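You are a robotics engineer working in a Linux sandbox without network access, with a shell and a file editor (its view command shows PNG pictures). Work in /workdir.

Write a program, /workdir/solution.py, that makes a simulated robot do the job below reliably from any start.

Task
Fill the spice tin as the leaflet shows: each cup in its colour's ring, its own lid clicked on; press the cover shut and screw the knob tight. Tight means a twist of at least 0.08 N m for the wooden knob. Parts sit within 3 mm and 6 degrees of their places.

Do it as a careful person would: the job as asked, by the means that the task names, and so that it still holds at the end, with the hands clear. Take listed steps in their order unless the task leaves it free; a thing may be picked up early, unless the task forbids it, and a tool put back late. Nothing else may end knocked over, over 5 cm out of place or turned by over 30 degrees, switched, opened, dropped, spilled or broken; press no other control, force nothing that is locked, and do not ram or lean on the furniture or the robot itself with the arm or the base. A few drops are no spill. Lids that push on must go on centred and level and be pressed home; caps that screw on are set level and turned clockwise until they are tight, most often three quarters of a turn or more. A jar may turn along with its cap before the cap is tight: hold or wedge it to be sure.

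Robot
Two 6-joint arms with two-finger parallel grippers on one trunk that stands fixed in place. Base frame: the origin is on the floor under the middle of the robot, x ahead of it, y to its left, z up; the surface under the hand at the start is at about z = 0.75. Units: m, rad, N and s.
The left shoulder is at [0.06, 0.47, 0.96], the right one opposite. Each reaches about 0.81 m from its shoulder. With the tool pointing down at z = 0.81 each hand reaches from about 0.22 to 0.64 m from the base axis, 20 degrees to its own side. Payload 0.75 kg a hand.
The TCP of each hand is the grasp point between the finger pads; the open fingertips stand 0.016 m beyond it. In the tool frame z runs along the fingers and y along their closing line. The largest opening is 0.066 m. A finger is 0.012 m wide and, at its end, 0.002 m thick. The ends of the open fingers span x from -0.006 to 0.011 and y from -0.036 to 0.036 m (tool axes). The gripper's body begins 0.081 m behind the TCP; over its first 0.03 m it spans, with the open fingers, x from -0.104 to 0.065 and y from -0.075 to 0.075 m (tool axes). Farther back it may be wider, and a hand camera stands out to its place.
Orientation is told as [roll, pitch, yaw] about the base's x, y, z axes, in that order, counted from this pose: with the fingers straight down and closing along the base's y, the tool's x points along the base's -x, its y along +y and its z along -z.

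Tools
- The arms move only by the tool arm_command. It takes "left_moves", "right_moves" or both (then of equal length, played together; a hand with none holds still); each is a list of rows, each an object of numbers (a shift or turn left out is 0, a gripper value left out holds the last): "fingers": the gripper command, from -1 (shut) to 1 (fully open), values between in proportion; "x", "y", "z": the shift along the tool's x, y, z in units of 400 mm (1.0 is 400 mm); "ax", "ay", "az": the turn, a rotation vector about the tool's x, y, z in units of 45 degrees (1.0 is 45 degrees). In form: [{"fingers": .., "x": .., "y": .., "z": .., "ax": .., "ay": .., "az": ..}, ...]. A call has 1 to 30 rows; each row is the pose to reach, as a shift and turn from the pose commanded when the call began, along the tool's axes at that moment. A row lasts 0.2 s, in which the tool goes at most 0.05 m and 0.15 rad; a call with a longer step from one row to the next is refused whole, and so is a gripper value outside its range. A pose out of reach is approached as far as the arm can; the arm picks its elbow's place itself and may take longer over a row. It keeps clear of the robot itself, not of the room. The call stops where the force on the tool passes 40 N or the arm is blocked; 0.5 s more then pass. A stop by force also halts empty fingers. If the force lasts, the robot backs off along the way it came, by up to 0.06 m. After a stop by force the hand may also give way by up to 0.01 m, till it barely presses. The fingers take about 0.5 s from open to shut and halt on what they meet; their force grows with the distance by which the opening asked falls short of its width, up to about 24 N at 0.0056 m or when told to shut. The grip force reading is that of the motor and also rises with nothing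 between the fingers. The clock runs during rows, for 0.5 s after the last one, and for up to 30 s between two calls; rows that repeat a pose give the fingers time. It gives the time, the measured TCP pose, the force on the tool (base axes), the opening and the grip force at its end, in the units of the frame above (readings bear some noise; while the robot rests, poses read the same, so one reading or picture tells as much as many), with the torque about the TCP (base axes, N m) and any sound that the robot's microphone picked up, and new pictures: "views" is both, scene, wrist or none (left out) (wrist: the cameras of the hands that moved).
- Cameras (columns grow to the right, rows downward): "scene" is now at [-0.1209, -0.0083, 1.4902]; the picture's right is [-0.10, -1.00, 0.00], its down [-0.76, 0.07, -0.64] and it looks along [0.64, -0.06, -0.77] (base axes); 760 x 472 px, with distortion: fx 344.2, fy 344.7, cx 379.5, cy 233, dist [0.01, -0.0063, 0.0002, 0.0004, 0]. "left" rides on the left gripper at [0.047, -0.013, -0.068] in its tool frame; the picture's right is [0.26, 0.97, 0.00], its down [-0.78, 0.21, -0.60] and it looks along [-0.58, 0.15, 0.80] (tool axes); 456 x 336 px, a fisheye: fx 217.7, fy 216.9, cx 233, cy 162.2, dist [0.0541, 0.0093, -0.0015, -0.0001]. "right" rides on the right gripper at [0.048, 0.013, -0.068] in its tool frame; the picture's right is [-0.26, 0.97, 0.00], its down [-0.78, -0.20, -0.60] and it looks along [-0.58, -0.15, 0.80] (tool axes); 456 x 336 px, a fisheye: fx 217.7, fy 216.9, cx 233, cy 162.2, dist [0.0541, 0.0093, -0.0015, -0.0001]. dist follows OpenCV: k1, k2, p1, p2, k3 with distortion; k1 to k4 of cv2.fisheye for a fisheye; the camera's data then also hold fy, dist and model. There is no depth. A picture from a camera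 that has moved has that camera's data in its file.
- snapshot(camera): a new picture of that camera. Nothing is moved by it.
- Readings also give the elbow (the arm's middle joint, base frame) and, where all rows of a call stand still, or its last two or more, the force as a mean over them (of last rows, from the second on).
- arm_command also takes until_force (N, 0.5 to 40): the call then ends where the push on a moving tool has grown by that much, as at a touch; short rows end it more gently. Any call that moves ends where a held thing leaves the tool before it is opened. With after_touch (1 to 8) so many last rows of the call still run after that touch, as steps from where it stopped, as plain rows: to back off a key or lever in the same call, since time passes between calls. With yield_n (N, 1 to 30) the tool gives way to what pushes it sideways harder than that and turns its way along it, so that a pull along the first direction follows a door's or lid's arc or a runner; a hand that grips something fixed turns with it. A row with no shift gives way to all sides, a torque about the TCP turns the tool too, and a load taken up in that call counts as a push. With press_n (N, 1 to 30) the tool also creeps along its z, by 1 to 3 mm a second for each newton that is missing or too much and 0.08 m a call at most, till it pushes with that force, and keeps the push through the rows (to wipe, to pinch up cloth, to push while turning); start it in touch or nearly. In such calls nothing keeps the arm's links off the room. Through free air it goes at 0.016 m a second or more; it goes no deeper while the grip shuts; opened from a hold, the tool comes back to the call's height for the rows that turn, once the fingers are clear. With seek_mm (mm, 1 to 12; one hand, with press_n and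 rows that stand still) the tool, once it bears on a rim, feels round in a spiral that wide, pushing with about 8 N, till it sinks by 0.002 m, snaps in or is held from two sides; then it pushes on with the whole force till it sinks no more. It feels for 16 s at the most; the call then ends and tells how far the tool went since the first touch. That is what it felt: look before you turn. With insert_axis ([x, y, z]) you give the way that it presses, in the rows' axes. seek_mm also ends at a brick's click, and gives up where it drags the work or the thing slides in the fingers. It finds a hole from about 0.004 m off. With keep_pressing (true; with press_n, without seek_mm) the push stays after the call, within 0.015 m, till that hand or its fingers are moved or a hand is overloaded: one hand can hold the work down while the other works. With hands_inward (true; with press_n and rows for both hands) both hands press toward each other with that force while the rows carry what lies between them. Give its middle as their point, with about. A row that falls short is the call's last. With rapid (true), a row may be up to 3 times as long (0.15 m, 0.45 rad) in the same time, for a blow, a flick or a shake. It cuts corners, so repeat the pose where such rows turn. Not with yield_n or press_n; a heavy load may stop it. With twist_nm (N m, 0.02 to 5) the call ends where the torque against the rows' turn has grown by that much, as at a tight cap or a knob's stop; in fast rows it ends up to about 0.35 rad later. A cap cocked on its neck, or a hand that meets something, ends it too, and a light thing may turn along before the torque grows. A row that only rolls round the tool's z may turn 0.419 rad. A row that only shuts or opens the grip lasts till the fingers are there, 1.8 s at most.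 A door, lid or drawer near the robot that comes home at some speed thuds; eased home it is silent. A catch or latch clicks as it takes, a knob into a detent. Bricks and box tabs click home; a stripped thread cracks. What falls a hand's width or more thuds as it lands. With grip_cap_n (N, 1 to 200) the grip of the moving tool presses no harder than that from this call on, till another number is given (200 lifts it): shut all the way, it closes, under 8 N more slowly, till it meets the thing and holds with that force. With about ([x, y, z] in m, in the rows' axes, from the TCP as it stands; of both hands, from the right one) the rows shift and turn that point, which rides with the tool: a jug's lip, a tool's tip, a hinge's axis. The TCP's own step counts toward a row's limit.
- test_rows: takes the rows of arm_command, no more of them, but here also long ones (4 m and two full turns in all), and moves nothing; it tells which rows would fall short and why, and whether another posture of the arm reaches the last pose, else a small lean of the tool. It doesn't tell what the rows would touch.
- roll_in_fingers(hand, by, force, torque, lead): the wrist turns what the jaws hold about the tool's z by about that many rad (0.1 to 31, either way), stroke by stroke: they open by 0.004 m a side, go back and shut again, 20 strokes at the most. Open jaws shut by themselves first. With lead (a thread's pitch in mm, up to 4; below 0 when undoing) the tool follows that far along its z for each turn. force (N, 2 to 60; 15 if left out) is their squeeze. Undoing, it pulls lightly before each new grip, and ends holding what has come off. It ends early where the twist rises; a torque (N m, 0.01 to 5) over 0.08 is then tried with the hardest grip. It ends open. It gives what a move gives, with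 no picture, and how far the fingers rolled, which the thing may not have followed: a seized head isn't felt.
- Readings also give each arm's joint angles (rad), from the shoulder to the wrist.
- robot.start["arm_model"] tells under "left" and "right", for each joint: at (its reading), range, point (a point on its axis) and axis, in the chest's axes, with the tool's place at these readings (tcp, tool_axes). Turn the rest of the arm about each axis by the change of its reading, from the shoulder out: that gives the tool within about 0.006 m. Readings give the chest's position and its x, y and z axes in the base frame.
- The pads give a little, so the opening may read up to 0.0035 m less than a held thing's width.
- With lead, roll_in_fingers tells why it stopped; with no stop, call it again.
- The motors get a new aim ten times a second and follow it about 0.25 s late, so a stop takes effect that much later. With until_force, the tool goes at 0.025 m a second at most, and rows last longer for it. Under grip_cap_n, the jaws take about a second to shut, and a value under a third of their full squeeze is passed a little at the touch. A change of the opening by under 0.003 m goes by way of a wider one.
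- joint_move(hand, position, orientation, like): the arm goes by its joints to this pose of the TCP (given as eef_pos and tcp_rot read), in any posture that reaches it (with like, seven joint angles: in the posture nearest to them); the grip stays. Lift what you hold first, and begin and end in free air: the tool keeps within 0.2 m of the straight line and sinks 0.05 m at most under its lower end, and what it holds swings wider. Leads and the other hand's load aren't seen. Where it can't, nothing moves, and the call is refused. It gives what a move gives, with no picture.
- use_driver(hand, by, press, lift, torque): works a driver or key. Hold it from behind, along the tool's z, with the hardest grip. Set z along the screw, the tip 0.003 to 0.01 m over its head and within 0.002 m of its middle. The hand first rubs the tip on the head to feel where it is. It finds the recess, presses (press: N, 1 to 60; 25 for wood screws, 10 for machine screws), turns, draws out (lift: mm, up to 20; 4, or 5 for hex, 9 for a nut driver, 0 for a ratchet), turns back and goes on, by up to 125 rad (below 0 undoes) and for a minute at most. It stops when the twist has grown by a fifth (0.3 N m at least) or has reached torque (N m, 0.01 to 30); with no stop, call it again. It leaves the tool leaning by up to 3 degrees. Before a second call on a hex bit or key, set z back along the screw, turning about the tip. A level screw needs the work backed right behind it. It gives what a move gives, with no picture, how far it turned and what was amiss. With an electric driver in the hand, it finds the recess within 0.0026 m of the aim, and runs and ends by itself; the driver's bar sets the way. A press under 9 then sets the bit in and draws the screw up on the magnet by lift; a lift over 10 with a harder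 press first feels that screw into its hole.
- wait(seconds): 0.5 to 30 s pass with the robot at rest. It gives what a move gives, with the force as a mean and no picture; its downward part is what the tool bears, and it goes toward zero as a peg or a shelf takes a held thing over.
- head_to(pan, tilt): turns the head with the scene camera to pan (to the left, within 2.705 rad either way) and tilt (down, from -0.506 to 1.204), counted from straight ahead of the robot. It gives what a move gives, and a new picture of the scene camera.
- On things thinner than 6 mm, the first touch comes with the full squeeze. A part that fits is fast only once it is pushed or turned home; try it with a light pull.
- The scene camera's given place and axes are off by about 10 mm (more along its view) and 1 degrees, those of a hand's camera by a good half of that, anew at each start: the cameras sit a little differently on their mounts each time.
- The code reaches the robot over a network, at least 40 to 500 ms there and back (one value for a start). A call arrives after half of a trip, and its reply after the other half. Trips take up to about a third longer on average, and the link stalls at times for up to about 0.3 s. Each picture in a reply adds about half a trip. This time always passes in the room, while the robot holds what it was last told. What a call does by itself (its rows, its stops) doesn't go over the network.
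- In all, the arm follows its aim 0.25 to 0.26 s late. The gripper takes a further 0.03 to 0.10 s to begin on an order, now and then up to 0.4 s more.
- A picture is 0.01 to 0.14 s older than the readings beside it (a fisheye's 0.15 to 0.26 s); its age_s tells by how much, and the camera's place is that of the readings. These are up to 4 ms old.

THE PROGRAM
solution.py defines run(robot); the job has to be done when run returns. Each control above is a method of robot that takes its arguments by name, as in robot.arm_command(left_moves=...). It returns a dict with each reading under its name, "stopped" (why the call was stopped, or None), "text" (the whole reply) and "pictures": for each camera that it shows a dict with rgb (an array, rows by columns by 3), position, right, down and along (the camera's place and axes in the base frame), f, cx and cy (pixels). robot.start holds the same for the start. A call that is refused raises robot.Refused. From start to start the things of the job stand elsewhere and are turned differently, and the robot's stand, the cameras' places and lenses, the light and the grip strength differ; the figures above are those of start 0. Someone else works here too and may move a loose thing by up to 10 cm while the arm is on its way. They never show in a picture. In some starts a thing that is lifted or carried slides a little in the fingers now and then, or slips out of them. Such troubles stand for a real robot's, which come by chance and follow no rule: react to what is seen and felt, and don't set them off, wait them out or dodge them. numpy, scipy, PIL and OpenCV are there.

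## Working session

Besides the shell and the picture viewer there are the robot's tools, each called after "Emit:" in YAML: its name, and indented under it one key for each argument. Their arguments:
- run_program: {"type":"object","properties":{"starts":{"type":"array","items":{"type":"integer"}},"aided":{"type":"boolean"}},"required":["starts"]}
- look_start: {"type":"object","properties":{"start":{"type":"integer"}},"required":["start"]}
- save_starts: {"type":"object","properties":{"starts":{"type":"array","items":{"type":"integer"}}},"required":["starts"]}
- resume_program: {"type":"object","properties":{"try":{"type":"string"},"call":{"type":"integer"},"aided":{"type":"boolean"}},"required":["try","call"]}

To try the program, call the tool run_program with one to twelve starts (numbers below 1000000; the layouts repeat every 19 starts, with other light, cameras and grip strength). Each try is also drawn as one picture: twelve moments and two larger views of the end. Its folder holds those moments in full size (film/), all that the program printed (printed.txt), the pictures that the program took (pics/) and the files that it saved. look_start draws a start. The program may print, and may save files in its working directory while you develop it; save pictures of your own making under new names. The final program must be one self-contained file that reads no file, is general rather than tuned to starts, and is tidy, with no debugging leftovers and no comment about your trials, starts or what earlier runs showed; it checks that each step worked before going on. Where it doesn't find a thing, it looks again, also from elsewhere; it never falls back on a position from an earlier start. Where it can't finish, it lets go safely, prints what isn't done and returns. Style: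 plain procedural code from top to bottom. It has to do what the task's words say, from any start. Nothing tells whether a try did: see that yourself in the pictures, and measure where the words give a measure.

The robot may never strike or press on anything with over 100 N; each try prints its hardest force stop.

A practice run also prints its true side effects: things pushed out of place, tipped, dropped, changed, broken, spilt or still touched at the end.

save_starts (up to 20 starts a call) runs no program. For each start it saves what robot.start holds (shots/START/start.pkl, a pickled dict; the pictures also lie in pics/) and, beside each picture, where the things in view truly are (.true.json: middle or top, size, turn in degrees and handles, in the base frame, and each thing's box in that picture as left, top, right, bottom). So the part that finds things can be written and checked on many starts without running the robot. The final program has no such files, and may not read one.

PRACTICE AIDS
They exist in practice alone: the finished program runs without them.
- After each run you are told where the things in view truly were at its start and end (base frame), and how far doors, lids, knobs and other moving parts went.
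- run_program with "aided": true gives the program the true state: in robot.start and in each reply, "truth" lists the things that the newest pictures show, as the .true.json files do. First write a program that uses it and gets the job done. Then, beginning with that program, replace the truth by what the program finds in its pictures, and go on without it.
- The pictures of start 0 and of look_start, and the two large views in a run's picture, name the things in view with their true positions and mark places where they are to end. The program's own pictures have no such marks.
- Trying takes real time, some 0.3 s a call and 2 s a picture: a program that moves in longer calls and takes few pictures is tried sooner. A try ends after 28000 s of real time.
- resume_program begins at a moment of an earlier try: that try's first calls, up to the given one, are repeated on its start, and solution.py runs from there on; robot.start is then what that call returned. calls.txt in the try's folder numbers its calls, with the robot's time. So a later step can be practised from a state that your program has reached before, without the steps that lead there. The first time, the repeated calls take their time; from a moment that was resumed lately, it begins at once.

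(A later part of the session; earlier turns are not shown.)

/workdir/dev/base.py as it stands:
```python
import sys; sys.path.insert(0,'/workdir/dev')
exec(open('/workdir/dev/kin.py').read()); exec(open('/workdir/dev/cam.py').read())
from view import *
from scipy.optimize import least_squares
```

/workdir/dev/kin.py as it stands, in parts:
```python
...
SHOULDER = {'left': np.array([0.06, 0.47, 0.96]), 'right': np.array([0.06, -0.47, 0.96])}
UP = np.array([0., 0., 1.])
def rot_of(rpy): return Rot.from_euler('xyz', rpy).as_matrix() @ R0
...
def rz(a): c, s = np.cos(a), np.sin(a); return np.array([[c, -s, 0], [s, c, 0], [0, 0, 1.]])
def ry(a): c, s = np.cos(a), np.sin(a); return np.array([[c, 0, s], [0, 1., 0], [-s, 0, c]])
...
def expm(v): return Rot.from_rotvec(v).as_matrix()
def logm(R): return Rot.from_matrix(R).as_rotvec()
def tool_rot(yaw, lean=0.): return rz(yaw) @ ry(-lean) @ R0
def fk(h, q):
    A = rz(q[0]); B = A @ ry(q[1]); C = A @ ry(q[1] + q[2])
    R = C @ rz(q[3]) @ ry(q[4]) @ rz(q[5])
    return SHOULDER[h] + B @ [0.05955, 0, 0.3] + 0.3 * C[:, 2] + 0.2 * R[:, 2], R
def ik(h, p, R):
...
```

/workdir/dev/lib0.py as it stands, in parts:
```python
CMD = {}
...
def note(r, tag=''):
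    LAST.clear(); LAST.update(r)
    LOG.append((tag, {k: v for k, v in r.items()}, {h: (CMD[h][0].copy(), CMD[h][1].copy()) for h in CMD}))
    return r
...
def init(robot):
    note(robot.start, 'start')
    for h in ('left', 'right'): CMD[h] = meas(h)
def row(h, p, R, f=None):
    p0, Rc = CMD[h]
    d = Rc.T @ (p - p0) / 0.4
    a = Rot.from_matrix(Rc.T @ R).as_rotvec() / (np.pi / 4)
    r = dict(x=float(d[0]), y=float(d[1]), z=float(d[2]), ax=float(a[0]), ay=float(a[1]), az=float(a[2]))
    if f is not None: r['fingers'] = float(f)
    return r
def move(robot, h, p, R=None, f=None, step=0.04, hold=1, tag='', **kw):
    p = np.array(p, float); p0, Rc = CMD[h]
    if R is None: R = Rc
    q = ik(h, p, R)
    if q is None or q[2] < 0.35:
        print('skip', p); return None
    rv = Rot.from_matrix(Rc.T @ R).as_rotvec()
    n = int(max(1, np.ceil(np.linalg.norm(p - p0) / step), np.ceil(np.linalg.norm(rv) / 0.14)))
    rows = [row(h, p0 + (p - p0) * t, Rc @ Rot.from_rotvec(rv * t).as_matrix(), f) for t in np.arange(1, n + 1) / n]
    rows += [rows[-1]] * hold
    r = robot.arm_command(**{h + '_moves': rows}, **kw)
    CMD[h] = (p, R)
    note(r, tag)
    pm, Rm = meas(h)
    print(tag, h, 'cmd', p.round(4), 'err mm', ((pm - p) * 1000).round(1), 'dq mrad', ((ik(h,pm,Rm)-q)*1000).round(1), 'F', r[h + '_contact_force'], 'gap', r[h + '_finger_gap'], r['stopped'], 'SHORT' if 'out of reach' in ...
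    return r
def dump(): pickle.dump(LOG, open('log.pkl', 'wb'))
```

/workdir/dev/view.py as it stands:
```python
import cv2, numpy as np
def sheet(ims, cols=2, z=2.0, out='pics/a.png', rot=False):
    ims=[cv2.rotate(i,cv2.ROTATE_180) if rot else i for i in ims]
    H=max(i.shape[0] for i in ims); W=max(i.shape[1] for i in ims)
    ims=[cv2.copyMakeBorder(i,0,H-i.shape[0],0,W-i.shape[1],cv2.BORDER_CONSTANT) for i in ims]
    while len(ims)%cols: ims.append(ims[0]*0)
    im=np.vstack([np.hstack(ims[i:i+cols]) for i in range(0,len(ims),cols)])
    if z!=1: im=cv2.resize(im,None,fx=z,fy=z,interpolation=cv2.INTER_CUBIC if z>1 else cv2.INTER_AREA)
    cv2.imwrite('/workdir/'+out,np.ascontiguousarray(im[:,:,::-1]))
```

View /workdir/pics/a.png

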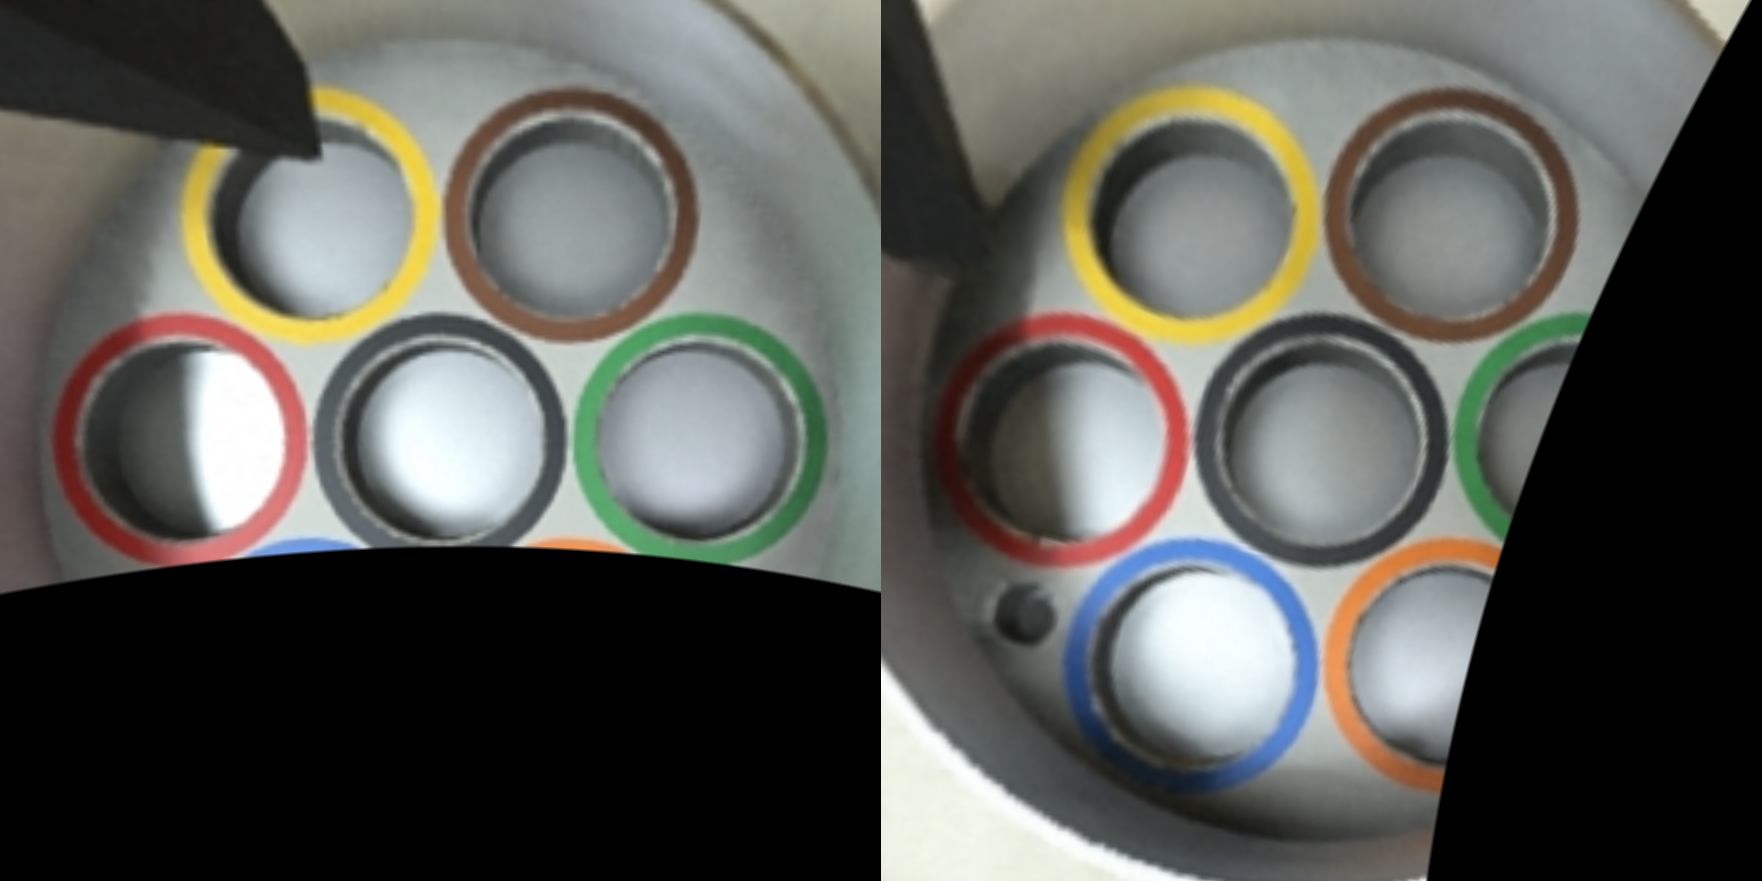

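```bash
cd /workdir; sed -i "s/^    print(tag, h, 'cmd'/    say(tag, h, 'cmd'/; s/print('skip', p)/say('skip', p)/" dev/lib0.py; cat >> dev/lib0.py <<'E'
def say(*a): print(*a, file=open('say.txt', 'a'))
E
cat > dev/e3.py <<'E'
def aim(robot,h,target,yaw,lean,dist,tag,f=1):
    R=tool_rot(yaw,lean); s=1 if h=='right' else -1
    cam=np.array([0.0476,s*0.013,-0.0676]); d=np.array([-0.40,-s*0.14,0.9])
    p=np.array(target)-R@(cam+dist*d)
    return move(robot,h,p,R,views='wrist',tag=tag,hold=2,f=f)
def run(robot):
    init(robot)
    move(robot,'right',[0.35,-0.35,1.05],rot_of([0,0,0]))
    move(robot,'left',[0.45,0.2,1.0],rot_of([0,-0.7,0]))
    for y,z in ((0.21,0.925),(0.125,0.925),(0.045,0.925)):
        aim(robot,'left',[0.685,y,z],-0.15,0.7,0.15,'leaf')
        aim(robot,'left',[0.685,y,z],-0.15,0.7,0.125,'leaf')
    move(robot,'left',[0.50,0.2,0.95],rot_of([0,-0.6,0]))
    for yaw in (0,-0.7):
        aim(robot,'left',[0.57,0.11,0.80],yaw,0.6,0.12,'pestle')
    move(robot,'left',[0.50,0.25,0.93],rot_of([0,-0.6,0]))
    for yaw in (0.3,-0.3,-0.9):
        aim(robot,'left',[0.57,0.29,0.80],yaw,0.55,0.125,'spoon')
    move(robot,'left',[0.35,0.35,1.0],rot_of([0,0,0]))
    move(robot,'right',[0.45,-0.3,0.92],rot_of([0,-0.5,0]))
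    for yaw,lean in ((0.0,0.6),(0.6,0.6),(1.0,0.3),(0.3,0.0)):
        aim(robot,'right',[0.52,-0.195,0.775],yaw,lean,0.14,'knob')
    move(robot,'right',[0.45,-0.3,0.92],rot_of([0,-0.5,0]))
    for yaw,lean,d in ((0.0,0.6,0.14),(0.6,0.6,0.14),(-0.5,0.5,0.14),(0.3,0.0,0.14),(0.3,0.0,0.25),(0.,0.7,0.25),(-0.6,0.7,0.25)):
        aim(robot,'right',[0.54,-0.425,0.785],yaw,lean,d,'cover')
    dump()
E
cat dev/kin.py dev/lib0.py dev/e3.py > solution.py
```

```text
(no output)
```

Emit:
run_program:
  starts: [0]

```text
start 0: the program ran to its end; ended at 61 s after 27 calls; force stops 0; side effects: none; picture: runs/004_start0/film.png
truly, at the start (base frame, m): green spice cup middle [0.462, 0.377, 0.776], turned -63.0 degrees; brown spice cup middle [0.604, 0.342, 0.779], turned -73.0 degrees; yellow spice cup middle [0.49, 0.11, 0.779], turned -90.0 degrees; red spice cup middle [0.33, 0.11, 0.779], turned -90.0 degrees; blue spice cup middle [0.49, 0.29, 0.779], turned -90.0 degrees; orange spice cup middle [0.41, 0.11, 0.779], turned -90.0 degrees; black spice cup middle [0.46, 0.182, 0.779], turned 34.0 degrees; brass spice spoon middle [0.57, 0.29, 0.786], turned -90.0 degrees; brass pestle middle [0.57, 0.11, 0.787], turned -90.0 degrees; green cup lid middle [0.304, -0.283, 0.764], turned -176.0 degrees; brown cup lid middle [0.33, 0.2, 0.764], turned -90.0 degrees; yellow cup lid middle [0.325, -0.49, 0.762], turned -28.0 degrees; red cup lid middle [0.33, -0.36, 0.764], turned -90.0 degrees; blue cup lid middle [0.314, 0.325, 0.764], turned -169.0 degrees; orange cup lid middle [0.451, -0.211, 0.764], turned 9.0 degrees; black cup lid middle [0.57, 0.2, 0.764], turned -90.0 degrees
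truly, at the end (base frame, m): green spice cup middle [0.462, 0.377, 0.776], turned -63.0 degrees; brown spice cup middle [0.604, 0.342, 0.779], turned -73.0 degrees; yellow spice cup middle [0.49, 0.11, 0.779], turned -90.0 degrees; red spice cup middle [0.33, 0.11, 0.779], turned -90.0 degrees; blue spice cup middle [0.49, 0.29, 0.779], turned -90.0 degrees; orange spice cup middle [0.41, 0.11, 0.779], turned -90.0 degrees; black spice cup middle [0.46, 0.182, 0.779], turned 34.0 degrees; brass spice spoon middle [0.57, 0.29, 0.786], turned -90.0 degrees; brass pestle middle [0.57, 0.11, 0.787], turned -90.0 degrees; green cup lid middle [0.304, -0.283, 0.764], turned -176.0 degrees; brown cup lid middle [0.33, 0.2, 0.764], turned -90.0 degrees; yellow cup lid middle [0.325, -0.49, 0.762], turned -28.0 degrees; red cup lid middle [0.33, -0.36, 0.764], turned -90.0 degrees; blue cup lid middle [0.314, 0.325, 0.764], turned -169.0 degrees; orange cup lid middle [0.451, -0.211, 0.764], turned 9.0 degrees; black cup lid middle [0.57, 0.2, 0.764], turned -90.0 degrees
```

```bash
cd /workdir; grep -c . runs/004*/say.txt; grep -E 'skip|SHORT' runs/004*/say.txt;  python3 -c "
exec(open('dev/base.py').read())
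L=pickle.load(open('runs/004_start0/log.pkl','rb'))
P=lambda tag:[list(r['pictures'].values())[0]['rgb'] for t,r,c in L if t==tag]
c=lambda im:im[10:230,110:350]
sheet([c(i) for i in P('leaf')[1::2]+P('pestle')[:1]+P('spoon')[::2]],3,2.6,rot=True)
sheet([c(i) for i in P('knob')[:2]+P('cover')[:1]+P('cover')[-1:]],4,2,'pics/b.png',rot=True)
"
```

```text
29
skip [0.6315 0.045  0.9686]
skip [0.6539 0.0451 0.9578]
cover right cmd [ 0.5033 -0.4421  0.8285] err mm [-0.5 26.1  3.7] dq mrad [  222.9   -52.3    76.4 -1043.4  -355.8  1629.4] F [0.7, 1.1, 2.8] gap 0.066 None SHORT
cover right cmd [ 0.5121 -0.4023  0.8322] err mm [ -9.8 -17.3  -0.8] dq mrad [ -179.4   -93.8   221.8   515.9  -477.6 -1125.5] F [-2.3, -1.4, 2.1] gap 0.066 None SHORT
cover right cmd [ 0.4357 -0.327   0.8716] err mm [-37.  -94.7 -14.8] dq mrad [ -551.3  -260.5   554.6  4023.7  -532.3 -5026.7] F [4.7, -0.5, -4.7] gap 0.066 None SHORT
```

View /workdir/pics/a.png

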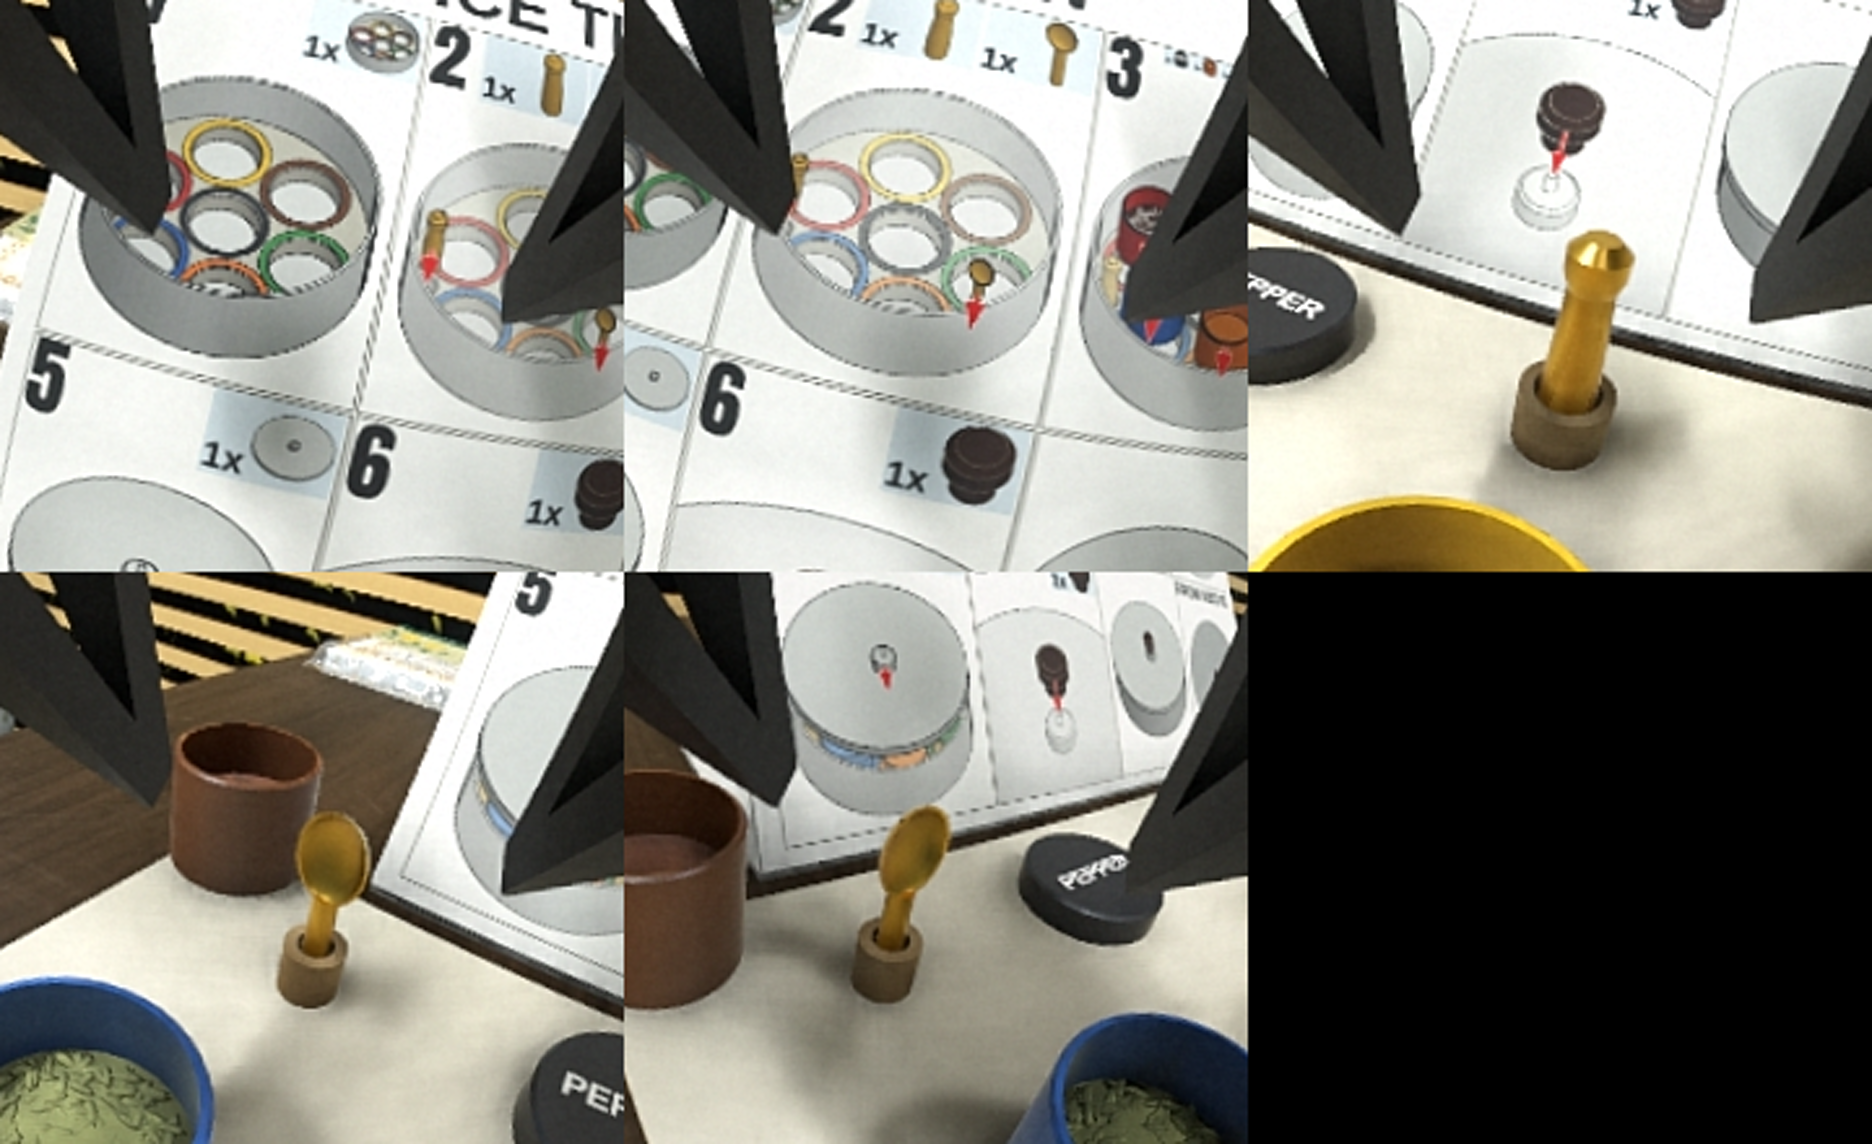

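View /workdir/pics/b.png

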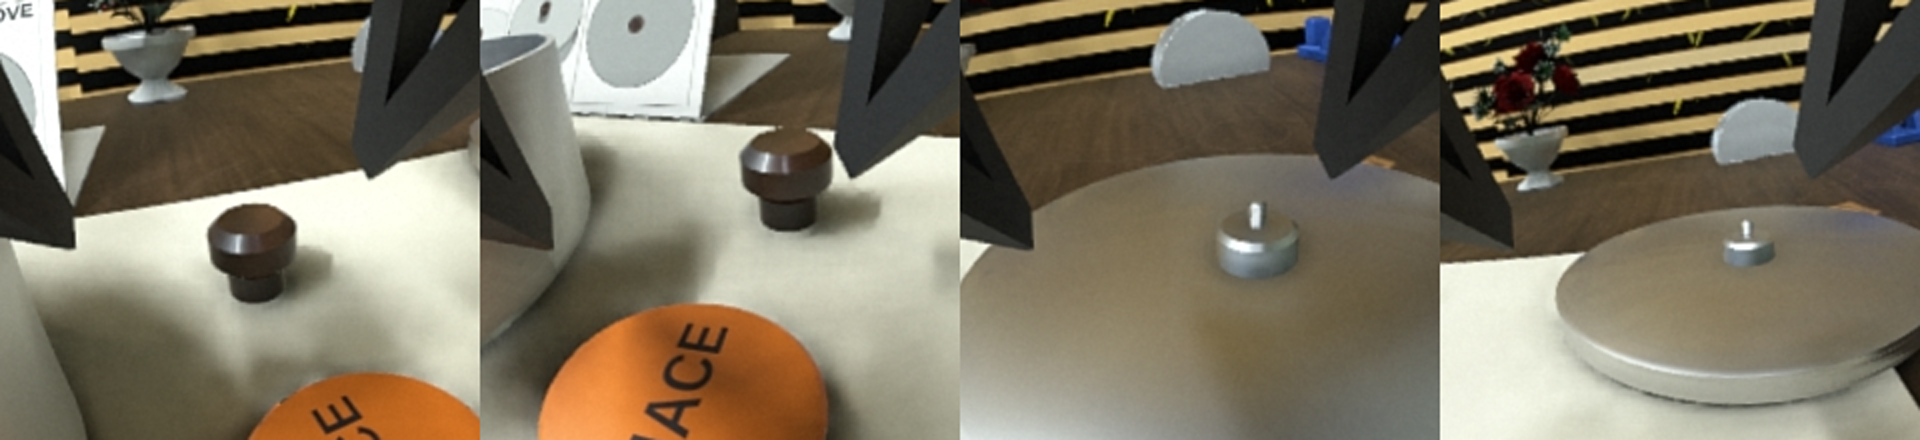

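```bash
cd /workdir; cat > dev/e4.py <<'E'
def both(robot,goal,n,hold,tag):
    mv={}
    for h,(p,R) in goal.items():
        p0,Rc=CMD[h]; rv=logm(Rc.T@R)
        n=int(max(n,np.ceil(np.linalg.norm(p-p0)/.04),np.ceil(np.linalg.norm(rv)/.14)))
    for h,(p,R) in goal.items():
        p0,Rc=CMD[h]; rv=logm(Rc.T@R)
        rows=[row(h,p0+(p-p0)*t,Rc@expm(rv*t)) for t in np.arange(1,n+1)/n]
        mv[h+'_moves']=rows+rows[-1:]*hold
    r=robot.arm_command(**mv)
    for h in goal: CMD[h]=goal[h]
    note(r,tag)
    if 'out of reach' in r['text'] or r['stopped']: say('SHORT',r['text'])
def run(robot):
    init(robot)
    rng=np.random.default_rng(2)
    for d,lean in ((0.28,0),(0.36,0),(0.45,0),(0.52,0),(0.56,0),(0.58,0.3),(0.62,0.4),(0.5,0.4)):
        Q={}
        for h,s in (('left',-1),('right',1)):
            a=s*0.45; 
            Q[h]=ik(h,SHOULDER[h]+[d*np.cos(a),d*np.sin(a),-0.05],tool_rot(a+rng.uniform(-.5,.5),lean))
        both(robot,{h:fk(h,Q[h]) for h in Q},3,1,'far')
        for k in range(10):
            both(robot,{h:fk(h,Q[h]+rng.choice([-1,1],6)*rng.uniform(0.5,1,6)*0.03) for h in Q},2,k%2*2,'fr%d'%(k%2))
    dump()
E
cat dev/kin.py dev/lib0.py dev/e4.py > solution.py
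```

```text
(no output)
```

Emit:
run_program:
  starts: [0,1,2]

```text
start 0: the program ran to its end; ended at 139 s after 88 calls; force stops 0; side effects: none; picture: runs/005_start0/film.png
truly, at the start (base frame, m): green spice cup middle [0.462, 0.377, 0.776], turned -63.0 degrees; brown spice cup middle [0.604, 0.342, 0.779], turned -73.0 degrees; yellow spice cup middle [0.49, 0.11, 0.779], turned -90.0 degrees; red spice cup middle [0.33, 0.11, 0.779], turned -90.0 degrees; blue spice cup middle [0.49, 0.29, 0.779], turned -90.0 degrees; orange spice cup middle [0.41, 0.11, 0.779], turned -90.0 degrees; black spice cup middle [0.46, 0.182, 0.779], turned 34.0 degrees; brass spice spoon middle [0.57, 0.29, 0.786], turned -90.0 degrees; brass pestle middle [0.57, 0.11, 0.787], turned -90.0 degrees; green cup lid middle [0.304, -0.283, 0.764], turned -176.0 degrees; brown cup lid middle [0.33, 0.2, 0.764], turned -90.0 degrees; yellow cup lid middle [0.325, -0.49, 0.762], turned -28.0 degrees; red cup lid middle [0.33, -0.36, 0.764], turned -90.0 degrees; blue cup lid middle [0.314, 0.325, 0.764], turned -169.0 degrees; orange cup lid middle [0.451, -0.211, 0.764], turned 9.0 degrees; black cup lid middle [0.57, 0.2, 0.764], turned -90.0 degrees
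truly, at the end (base frame, m): green spice cup middle [0.462, 0.377, 0.776], turned -63.0 degrees; brown spice cup middle [0.604, 0.342, 0.779], turned -73.0 degrees; yellow spice cup middle [0.49, 0.11, 0.779], turned -90.0 degrees; red spice cup middle [0.33, 0.11, 0.779], turned -90.0 degrees; blue spice cup middle [0.49, 0.29, 0.779], turned -90.0 degrees; orange spice cup middle [0.41, 0.11, 0.779], turned -90.0 degrees; black spice cup middle [0.46, 0.182, 0.779], turned 34.0 degrees; brass spice spoon middle [0.57, 0.29, 0.786], turned -90.0 degrees; brass pestle middle [0.57, 0.11, 0.787], turned -90.0 degrees; green cup lid middle [0.304, -0.283, 0.764], turned -176.0 degrees; brown cup lid middle [0.33, 0.2, 0.764], turned -90.0 degrees; yellow cup lid middle [0.325, -0.49, 0.762], turned -28.0 degrees; red cup lid middle [0.33, -0.36, 0.764], turned -90.0 degrees; blue cup lid middle [0.314, 0.325, 0.764], turned -169.0 degrees; orange cup lid middle [0.451, -0.211, 0.764], turned 9.0 degrees; black cup lid middle [0.57, 0.2, 0.764], turned -90.0 degrees

start 1: the program ran to its end; ended at 113 s after 88 calls; force stops 0; side effects: none; picture: runs/005_start1/film.png
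truly, at the start (base frame, m): green spice cup middle [0.31, 0.261, 0.779], turned -139.0 degrees; brown spice cup middle [0.435, 0.419, 0.777], turned 111.0 degrees; yellow spice cup middle [0.39, 0.16, 0.779], turned -90.0 degrees; red spice cup middle [0.23, 0.16, 0.779], turned -90.0 degrees; blue spice cup middle [0.39, 0.34, 0.779], turned -90.0 degrees; orange spice cup middle [0.307, 0.189, 0.779], turned -90.0 degrees; black spice cup middle [0.39, 0.25, 0.779], turned -90.0 degrees; brass spice spoon middle [0.47, 0.34, 0.786], turned -90.0 degrees; brass pestle middle [0.47, 0.16, 0.787], turned -90.0 degrees; green cup lid middle [0.23, -0.23, 0.764], turned -90.0 degrees; brown cup lid middle [0.23, 0.25, 0.764], turned -90.0 degrees; yellow cup lid middle [0.23, -0.39, 0.764], turned -90.0 degrees; red cup lid middle [0.23, -0.31, 0.764], turned -90.0 degrees; blue cup lid middle [0.288, 0.39, 0.764], turned 75.0 degrees; orange cup lid middle [0.23, -0.15, 0.764], turned -90.0 degrees; black cup lid middle [0.457, 0.222, 0.764], turned 8.0 degrees
truly, at the end (base frame, m): green spice cup middle [0.31, 0.261, 0.779], turned -139.0 degrees; brown spice cup middle [0.435, 0.419, 0.777], turned 111.0 degrees; yellow spice cup middle [0.39, 0.16, 0.779], turned -90.0 degrees; red spice cup middle [0.23, 0.16, 0.779], turned -90.0 degrees; blue spice cup middle [0.39, 0.34, 0.779], turned -90.0 degrees; orange spice cup middle [0.307, 0.189, 0.779], turned -90.0 degrees; black spice cup middle [0.39, 0.25, 0.779], turned -90.0 degrees; brass spice spoon middle [0.47, 0.34, 0.786], turned -90.0 degrees; brass pestle middle [0.47, 0.16, 0.787], turned -90.0 degrees; green cup lid middle [0.23, -0.23, 0.764], turned -90.0 degrees; brown cup lid middle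 [0.23, 0.25, 0.764], turned -90.0 degrees; yellow cup lid middle [0.23, -0.39, 0.764], turned -90.0 degrees; red cup lid middle [0.23, -0.31, 0.764], turned -90.0 degrees; blue cup lid middle [0.288, 0.39, 0.764], turned 75.0 degrees; orange cup lid middle [0.23, -0.15, 0.764], turned -90.0 degrees; black cup lid middle [0.457, 0.222, 0.764], turned 8.0 degrees

start 2: the program ran to its end; ended at 127 s after 88 calls; force stops 0; side effects: none; picture: runs/005_start2/film.png
truly, at the start (base frame, m): green spice cup middle [0.41, 0.1, 0.779], turned -90.0 degrees; brown spice cup middle [0.33, 0.19, 0.779], turned -90.0 degrees; yellow spice cup middle [0.507, 0.274, 0.776], turned -29.0 degrees; red spice cup middle [0.514, 0.011, 0.779], turned 150.0 degrees; blue spice cup middle [0.431, 0.271, 0.777], turned 2.0 degrees; orange spice cup middle [0.327, 0.031, 0.779], turned 170.0 degrees; black spice cup middle [0.49, 0.1, 0.779], turned -90.0 degrees; brass spice spoon middle [0.57, 0.19, 0.786], turned -90.0 degrees; brass pestle middle [0.57, 0.01, 0.787], turned -90.0 degrees; green cup lid middle [0.417, -0.321, 0.764], turned -137.0 degrees; brown cup lid middle [0.596, 0.251, 0.763], turned 25.0 degrees; yellow cup lid middle [0.33, -0.54, 0.764], turned -90.0 degrees; red cup lid middle [0.33, -0.46, 0.764], turned -90.0 degrees; blue cup lid middle [0.507, 0.176, 0.764], turned 6.0 degrees; orange cup lid middle [0.334, -0.333, 0.764], turned -87.0 degrees; black cup lid middle [0.588, 0.14, 0.764], turned 88.0 degrees
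truly, at the end (base frame, m): green spice cup middle [0.41, 0.1, 0.779], turned -90.0 degrees; brown spice cup middle [0.33, 0.19, 0.779], turned -90.0 degrees; yellow spice cup middle [0.507, 0.274, 0.776], turned -29.0 degrees; red spice cup middle [0.514, 0.011, 0.779], turned 150.0 degrees; blue spice cup middle [0.431, 0.271, 0.777], turned 2.0 degrees; orange spice cup middle [0.327, 0.031, 0.779], turned 170.0 degrees; black spice cup middle [0.49, 0.1, 0.779], turned -90.0 degrees; brass spice spoon middle [0.57, 0.19, 0.786], turned -90.0 degrees; brass pestle middle [0.57, 0.01, 0.787], turned -90.0 degrees; green cup lid middle [0.417, -0.321, 0.764], turned -137.0 degrees; brown cup lid middle [0.596, 0.251, 0.763], turned 25.0 degrees; yellow cup lid middle [0.33, -0.54, 0.764], turned -90.0 degrees; red cup lid middle [0.33, -0.46, 0.764], turned -90.0 degrees; blue cup lid middle [0.507, 0.176, 0.764], turned 6.0 degrees; orange cup lid middle [0.334, -0.333, 0.764], turned -87.0 degrees; black cup lid middle [0.588, 0.14, 0.764], turned 88.0 degrees
```

```bash
cd /workdir; ls runs; cat runs/00[5-9]*/say.txt | head; cat > dev/fr.py <<'E'
exec(open('/workdir/dev/base.py').read())
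import glob
def jac(h,q):
    p,R=fk(h,q); J=np.zeros((6,6))
    for j in range(6):
        d=np.zeros(6); d[j]=1e-6; p2,R2=fk(h,q+d); J[:3,j]=(p2-p)/1e-6; J[3:,j]=logm(R2@R.T)/1e-6
    return J
def torques(h,q):
    A = rz(q[0]); B = A @ ry(q[1]); C = A @ ry(q[1] + q[2]); D=C@rz(q[3]); R=D@ry(q[4])
    E=B@[0.05955,0,0.3]; W=E+0.3*C[:,2]
    ms=[(0.8,E*0.6),(0.7,E+0.16*C[:,2]),(0.9,W+0.09*R[:,2])]
    t=np.zeros(6)
    for j,(o,a,k) in enumerate([(0*E,UP,0),(0*E,A[:,1],0),(E,A[:,1],1),(W,C[:,2],2),(W,D[:,1],2),(W,R[:,2],2)]):
        t[j]=sum(np.cross(c-o,[0,0,-9.81*m])@a for m,c in ms[k:])
    return t
if __name__=='__main__':
 for f in sorted(glob.glob('runs/00[5-9]*/log.pkl')):
  L=pickle.load(open(f,'rb'))
  for h in ('left','right'):
    qm=np.array([ik(h,np.array(r[h+'_eef_pos']),rot_of(r[h+'_tcp_rot'])) for t,r,c in L[1:]])
    qc=np.array([ik(h,*c[h]) for t,r,c in L[1:]])
    tau=np.array([jac(h,q).T@np.r_[r[h+'_contact_force'],r[h+'_wrist_torque']] for q,(t,r,c) in zip(qm,L[1:])])
    g=np.array([torques(h,q) for q in qm])
    e=(qc-qm)*1e3; mv=np.diff(qm,axis=0,prepend=qm[:1])*1e3
    print(f,h)
    for j in range(6):
        k=abs(mv[:,j])>6; s=np.sign(mv[k,j])
        A=np.c_[s*0+1,s,g[k,j],s*abs(g[k,j])] if j in(1,2) else np.c_[s*0+1,s]
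        x=np.linalg.lstsq(A,e[k,j],rcond=None)[0]
        B=np.c_[e[:,j]*0+1,e[:,j]/1e3,g[:,j]]; y=np.linalg.lstsq(B,tau[:,j],rcond=None)[0]
        print('  j',j,k.sum(),x.round(2),'res %.1f'%(e[k,j]-A@x).std(),'| tau',y.round(2),'res %.2f'%(tau[:,j]-B@y).std(),'g',g[:,j].min().round(1),g[:,j].max().round(1))
E
python3 dev/fr.py
```

```text
002_start0
003_start0
004_start0
005_start0
005_start1
005_start2
runs/005_start0/log.pkl left
  j 0 62 [-2.04  3.2 ] res 2.5 | tau [ -0.08 -28.1    0.  ] res 0.29 g 0.0 0.0
  j 1 55 [19.5   3.34 -4.15  1.31] res 3.7 | tau [  0.47 -34.66  -0.06] res 0.95 g 3.5 9.2
  j 2 56 [-66.87  32.23  19.8   -7.62] res 7.6 | tau [ -6.09 -94.56   1.86] res 1.66 g 3.2 4.0
  j 3 64 [12.23  1.78] res 2.9 | tau [ 0.06 -6.43 -0.03] res 0.14 g -0.1 0.1
  j 4 68 [-5.53  0.44] res 6.7 | tau [ -0.06 -54.6   -1.92] res 1.33 g -0.1 0.3
  j 5 63 [-4.93  3.65] res 4.4 | tau [-0.04 -7.42  0.  ] res 0.06 g -0.0 0.0
runs/005_start0/log.pkl right
  j 0 52 [0.63 3.12] res 2.4 | tau [  0.03 -39.08   0.  ] res 0.24 g 0.0 0.0
  j 1 58 [15.4   3.66 -3.54  1.2 ] res 3.3 | tau [ 0.36 -8.53 -0.03] res 0.83 g 3.5 9.2
  j 2 60 [-53.07   2.8   15.73   1.21] res 7.6 | tau [  -5.16 -142.42    1.6 ] res 1.54 g 3.1 4.0
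  j 3 62 [-9.52  3.02] res 3.0 | tau [ -0.11 -11.82   0.13] res 0.13 g -0.1 0.1
  j 4 63 [-4.03  1.33] res 6.0 | tau [-0.05 -1.1   0.04] res 1.48 g -0.0 0.3
  j 5 59 [4.43 5.82] res 5.1 | tau [ 0.03 -8.66  0.  ] res 0.07 g -0.0 0.0
runs/005_start1/log.pkl left
  j 0 61 [0.64 4.88] res 2.3 | tau [  0.04 -36.72   0.  ] res 0.34 g 0.0 0.0
  j 1 53 [13.82  4.91 -3.19  0.91] res 2.9 | tau [  0.55 -36.81  -0.07] res 0.95 g 3.5 9.2
  j 2 50 [-61.41  30.82  18.29  -7.09] res 7.3 | tau [  -5.04 -106.82    1.55] res 1.47 g 3.1 4.0
  j 3 61 [7.29 2.56] res 2.6 | tau [  0.13 -17.58   0.07] res 0.14 g -0.1 0.1
  j 4 67 [-3.05  1.73] res 6.0 | tau [  0.13 -43.78  -2.07] res 1.18 g -0.1 0.3
  j 5 62 [-2.77  5.48] res 3.5 | tau [ -0.02 -11.42  -0.  ] res 0.06 g -0.0 0.0
runs/005_start1/log.pkl right
  j 0 51 [0.68 3.33] res 2.6 | tau [ -0.04 -32.7    0.  ] res 0.28 g 0.0 0.0
  j 1 57 [16.64  5.83 -3.38  0.94] res 3.0 | tau [ 0.16 -9.98 -0.  ] res 0.81 g 3.5 9.2
  j 2 60 [-65.31  23.49  18.22  -5.03] res 5.7 | tau [ -12.58 -206.69    3.53] res 1.45 g 3.2 4.0
  j 3 61 [-12.16   1.71] res 3.0 | tau [-0.09 -6.    0.27] res 0.14 g -0.1 0.1
  j 4 64 [-2.96  1.43] res 5.9 | tau [ -0.19 -45.66  -0.25] res 1.49 g -0.0 0.3
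  j 5 62 [4.04 5.14] res 4.5 | tau [ 0.03 -7.71 -0.  ] res 0.06 g -0.0 0.0
runs/005_start2/log.pkl left
  j 0 61 [-2.47  4.65] res 2.3 | tau [ -0.02 -17.95   0.  ] res 0.31 g 0.0 0.0
  j 1 54 [13.86  4.82 -2.75  1.02] res 3.2 | tau [  0.57 -36.53  -0.06] res 0.94 g 3.5 9.2
  j 2 57 [-31.92  17.41   8.71  -3.21] res 5.6 | tau [  -3.82 -127.69    1.04] res 1.48 g 3.2 4.0
  j 3 67 [14.1   2.58] res 3.6 | tau [  0.21 -14.57   0.41] res 0.14 g -0.1 0.1
  j 4 65 [-1.2   0.92] res 5.0 | tau [ -0.02 -24.01  -0.79] res 1.27 g -0.1 0.3
  j 5 62 [-6.19  5.63] res 5.5 | tau [-0.05 -7.94  0.  ] res 0.07 g -0.0 0.0
runs/005_start2/log.pkl right
  j 0 54 [0.09 4.18] res 2.4 | tau [  0.01 -36.82   0.  ] res 0.30 g 0.0 0.0
  j 1 57 [11.93  4.65 -3.3   1.07] res 3.7 | tau [-0.15 -8.85  0.05] res 0.92 g 3.5 9.2
  j 2 59 [-60.3   16.99  18.28  -2.8 ] res 7.2 | tau [ -10.77 -155.35    3.29] res 1.74 g 3.2 4.0
  j 3 64 [-5.13  1.3 ] res 2.6 | tau [0.02 1.98 0.48] res 0.15 g -0.1 0.1
  j 4 64 [-5.34  1.59] res 7.0 | tau [ -0.15 -43.28  -0.62] res 1.58 g -0.0 0.3
  j 5 56 [2.18 5.54] res 4.1 | tau [ 0.02 -9.75 -0.  ] res 0.06 g -0.0 0.0cat: 'runs/00[5-9]*/say.txt': No such file or directory
```

```bash
cd /workdir; cat > dev/fr2.py <<'E'
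exec(open('/workdir/dev/fr.py').read().split("if __name__")[0])
L=pickle.load(open('runs/005_start1/log.pkl','rb')); h='right'
qm=np.array([ik(h,np.array(r[h+'_eef_pos']),rot_of(r[h+'_tcp_rot'])) for t,r,c in L[1:]])
qc=np.array([ik(h,*c[h]) for t,r,c in L[1:]])
e=(qc-qm)*1e3; mv=np.diff(qm,axis=0,prepend=qm[:1])*1e3
np.set_printoptions(precision=0,suppress=True,linewidth=170,formatter={'float':lambda x:'%5.0f'%x})
for i in list(range(0,11))+list(range(33,55)):
    r=L[i+1][1]; print(L[i+1][0],mv[i],e[i],np.array(r[h+'_contact_force']),np.array(r[h+'_wrist_torque'])*100, '%.2f'%qm[i,2])
E
python3 dev/fr2.py
```

```text
far [    0     0     0     0     0     0] [   -2    -1     2   -10    -2     5] [    5     3    -0] [   -9     8    -6] 2.23
fr0 [  -19   -20    28   -21    13    10] [   -4    -6     4   -14     6    13] [    6     3    -2] [   10   -12     8] 2.26
fr1 [   -4    -5     1     2   -38     8] [   -4    -4    -2   -11    -0    11] [    4     2    -1] [   -8     5    14] 2.26
fr0 [   -3     0   -43    -6    35   -40] [   -2     2   -12   -11     9    -3] [   -2     1    -2] [    5    -2   -14] 2.22
fr1 [   38    33    -2    -1   -37    -1] [    8    15    -4   -12    -2     4] [   -2    -2     1] [    2    12    -3] 2.22
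fr0 [  -30     5     4    15   -11    -3] [   -0    12    -2   -14     6     9] [    1     1     3] [  -11     8    -6] 2.22
fr1 [   34   -43    -0    33     5    -5] [   10    -1    -1   -13     7     9] [    6     3     0] [   -4    -6    -8] 2.22
fr0 [    0    36    37   -42    -1     1] [    5    13    -0   -16     4    12] [    2     0     3] [    3     8     4] 2.26
fr1 [   -2   -16   -42    47    48     9] [   -1    -6    -9   -11     2     7] [    1     2    -2] [  -12     5    -5] 2.21
fr0 [   -0   -11    45   -40    -5    29] [    7    -6     4   -14     6    18] [    6     2    -0] [    3    -2     2] 2.26
fr1 [   -0    32   -37    48   -35   -41] [    5    12   -11   -14    -2    10] [   -5    -2    -0] [  -11     7    -4] 2.22
far [  -25   221  -386   -25   187   456] [   -4     4    -6   -11     0     8] [  -10    -5    -1] [   11    -5     7] 1.13
fr0 [   17     1     5   -29   -22    -8] [    6   -18     7   -11    -0     1] [    9     5     0] [    1     5   -12] 1.14
fr1 [  -49    17   -32    54     6    -2] [    1     2    -5    -9    -2     2] [  -11    -5    -1] [   -1   -12     4] 1.11
fr0 [    0   -11     1     2    33    29] [    8   -26     1   -14     1    11] [    4     2    -3] [   -1   -13     9] 1.11
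fr1 [    6    19    39     3   -37   -29] [    7     4     6   -12    -0    -3] [    1     0     3] [  -11     8    -8] 1.15
fr0 [    0   -26     1    -4    35    37] [   -3   -20     0   -14     7     7] [    8     4    -1] [    6    -7     9] 1.15
fr1 [   42    13   -38     2     5     3] [    5     8   -11   -11    -4     2] [   -9    -5    -1] [   -8    11    -8] 1.11
fr0 [    0     9    -2    -6     8   -36] [    3     6     2   -17     1    -4] [    1    -0     2] [    4     6    -8] 1.11
fr1 [   -0     1    39   -47   -57    -4] [    4     4     4   -16    -1    -0] [    2    -0     2] [    1    12    -9] 1.15
fr0 [  -47    -9   -43     2    10    -2] [   -1   -27    -0    -9    -8    -3] [    1     1    -4] [   -2     2    -1] 1.10
fr1 [    1   -11     7    39    42    42] [    7   -17    -3   -10    -4     7] [    6     2    -1] [   -7     4     8] 1.11
far [   19   189  -323   -14   137  -270] [    7     0    -3   -12    -6    -1] [  -13    -7    -2] [    9    -2   -11] 0.79
fr0 [   24     0   -25   -26    21    11] [    5   -27     3   -11    -3     4] [    6     4    -2] [   10    -2    10] 0.76
fr1 [    0     0   -19    -1     8     3] [   -0   -29    17   -15   -12     4] [   10     4    -1] [   -3    10     9] 0.74
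fr0 [  -32    -1    57     5   -45   -37] [   -3   -21    12    -7    -8    -5] [   12     6     1] [  -11     3   -10] 0.80
fr1 [  -11    22   -33    -1   -15    -2] [   -3     4    -4   -15    -1     6] [   -6    -2     0] [    4    13     8] 0.77
fr0 [   48     8    -9    34    10     1] [   -0    -0     2    -8    -8    -0] [   -9    -5    -1] [  -11     4    -5] 0.76
fr1 [   -1   -12    36   -32    43    39] [   -2   -33    19   -13   -11     6] [   16     8     0] [    1    13    12] 0.80
fr0 [  -40     1    18     2   -57   -34] [   -3     7    -4    -9     0    -7] [   -3    -1     2] [  -11     7    -8] 0.81
fr1 [   -2   -19   -40    33     4    -1] [   -7   -25   -10    -6    -1    -3] [    3     1    -3] [  -10     9     4] 0.77
fr0 [   52    -1    32     2    38     0] [   -2   -22    -1    -8     6    -5] [   14     8    -0] [    2   -12    -4] 0.80
fr1 [   -2    24     4     2   -27    -1] [   -6     2     4   -10    -9     1] [   -8    -4    -0] [   -6     9     1] 0.81
```

```bash
cd /workdir; cat > dev/fr3.py <<'E'
exec(open('/workdir/dev/fr.py').read().split("if __name__")[0])
for f in sorted(glob.glob('runs/005*/log.pkl'))+['runs/003_start0/log.pkl']:
  L=pickle.load(open(f,'rb'))
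  for h in ('left','right'):
    idx=[i for i,(t,r,c) in enumerate(L) if t in('fr0','fr1','step')]
    if '003' in f and h=='left': continue
    M=[(np.array(r[h+'_eef_pos']),rot_of(r[h+'_tcp_rot'])) for t,r,c in L]
    qm=np.array([ik(h,*m) for m in M]); g=np.array([torques(h,q) for q in qm])
    def f_(x,full=False):
        out=[]
        for i in idx:
            p,R=L[i][2][h]; p0,Rr=L[0][1][h+'_eef_pos'],rot_of(L[0][1][h+'_tcp_rot'])
            D=expm(x[13:16]/1e3); qc=ik(h,p0+x[10:13]/1e3+D@(p-p0),D@R)
            b=x[:6]/1e3+np.r_[0,x[6]*(g[i,1]-7)/1e3,0,0,0,0]; off=np.r_[0,x[7]+x[8]*(g[i,1]-7),x[9],0,0,0]/1e3
            pp,Rp=fk(h,np.clip(qm[i-1],qc+off-b,qc+off+b))
            out.append(np.r_[(pp-M[i][0])*1e3,logm(Rp@M[i][1].T)*200])
        return np.array(out) if full else np.r_[np.ravel(out),x[10:]*.1]
    o=least_squares(f_,[5,12,8,3,3,5,1,7,1,0]+[0]*6); e=f_(o.x,True)
    print(f[5:15],h,o.x.round(1),'mm',e[:,:3].std(0).round(2),'mrad',(e[:,3:].std(0)*5).round(1))
E
python3 dev/fr3.py
```

```text
005_start0 left [  3.3  12.2   6.5   1.6   1.8   4.5   1.3   2.1   3.1   9.1   1.8  -1.3   2.3 -10.1   3.    0.9] mm [0.8  0.99 1.1 ] mrad [2.6 3.2 2.9]
005_start0 right [ 3.3 11.   6.2  2.3  0.8  5.9  1.2  2.3  2.8  6.   1.4  0.6  0.8  7.4  5.4  1. ] mm [0.92 0.92 1.04] mrad [2.3 3.4 3. ]
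005_start1 left [ 4.9 11.4  7.2  2.   1.7  5.5  1.   1.3  2.1  7.4  1.4 -1.6  0.7 -6.4  1.7 -0.8] mm [0.85 1.03 1.25] mrad [2.6 3.5 2.8]
005_start1 right [ 3.6 11.7  5.9  1.6  1.2  4.8  1.2 -3.2  3.   9.4  1.3  1.8  0.4  9.1  6.9 -0.1] mm [0.92 0.91 1.25] mrad [2.7 3.6 3. ]
005_start2 left [  4.7  11.8   7.2   2.2   1.4   6.3   1.    5.1   2.7   8.2   1.1  -1.2   5.1 -14.1  -0.2   0.7] mm [0.9  0.79 1.14] mrad [2.9 3.4 3.2]
005_start2 right [ 3.9 11.7  6.6  1.8  1.2  5.1  1.4 -2.5  3.1 11.2  2.9  1.4 -1.   3.7  3.5  0.6] mm [1.   0.83 1.15] mrad [2.5 3.6 3.1]
003_start0 right [  5.2  12.2   7.8   2.    1.7   6.2   2.1  25.   -1.8 -16.6  -2.9  -2.9   3.5   1.8   3.8  -0.6] mm [0.34 0.39 0.56] mrad [1.  1.  0.6]
```

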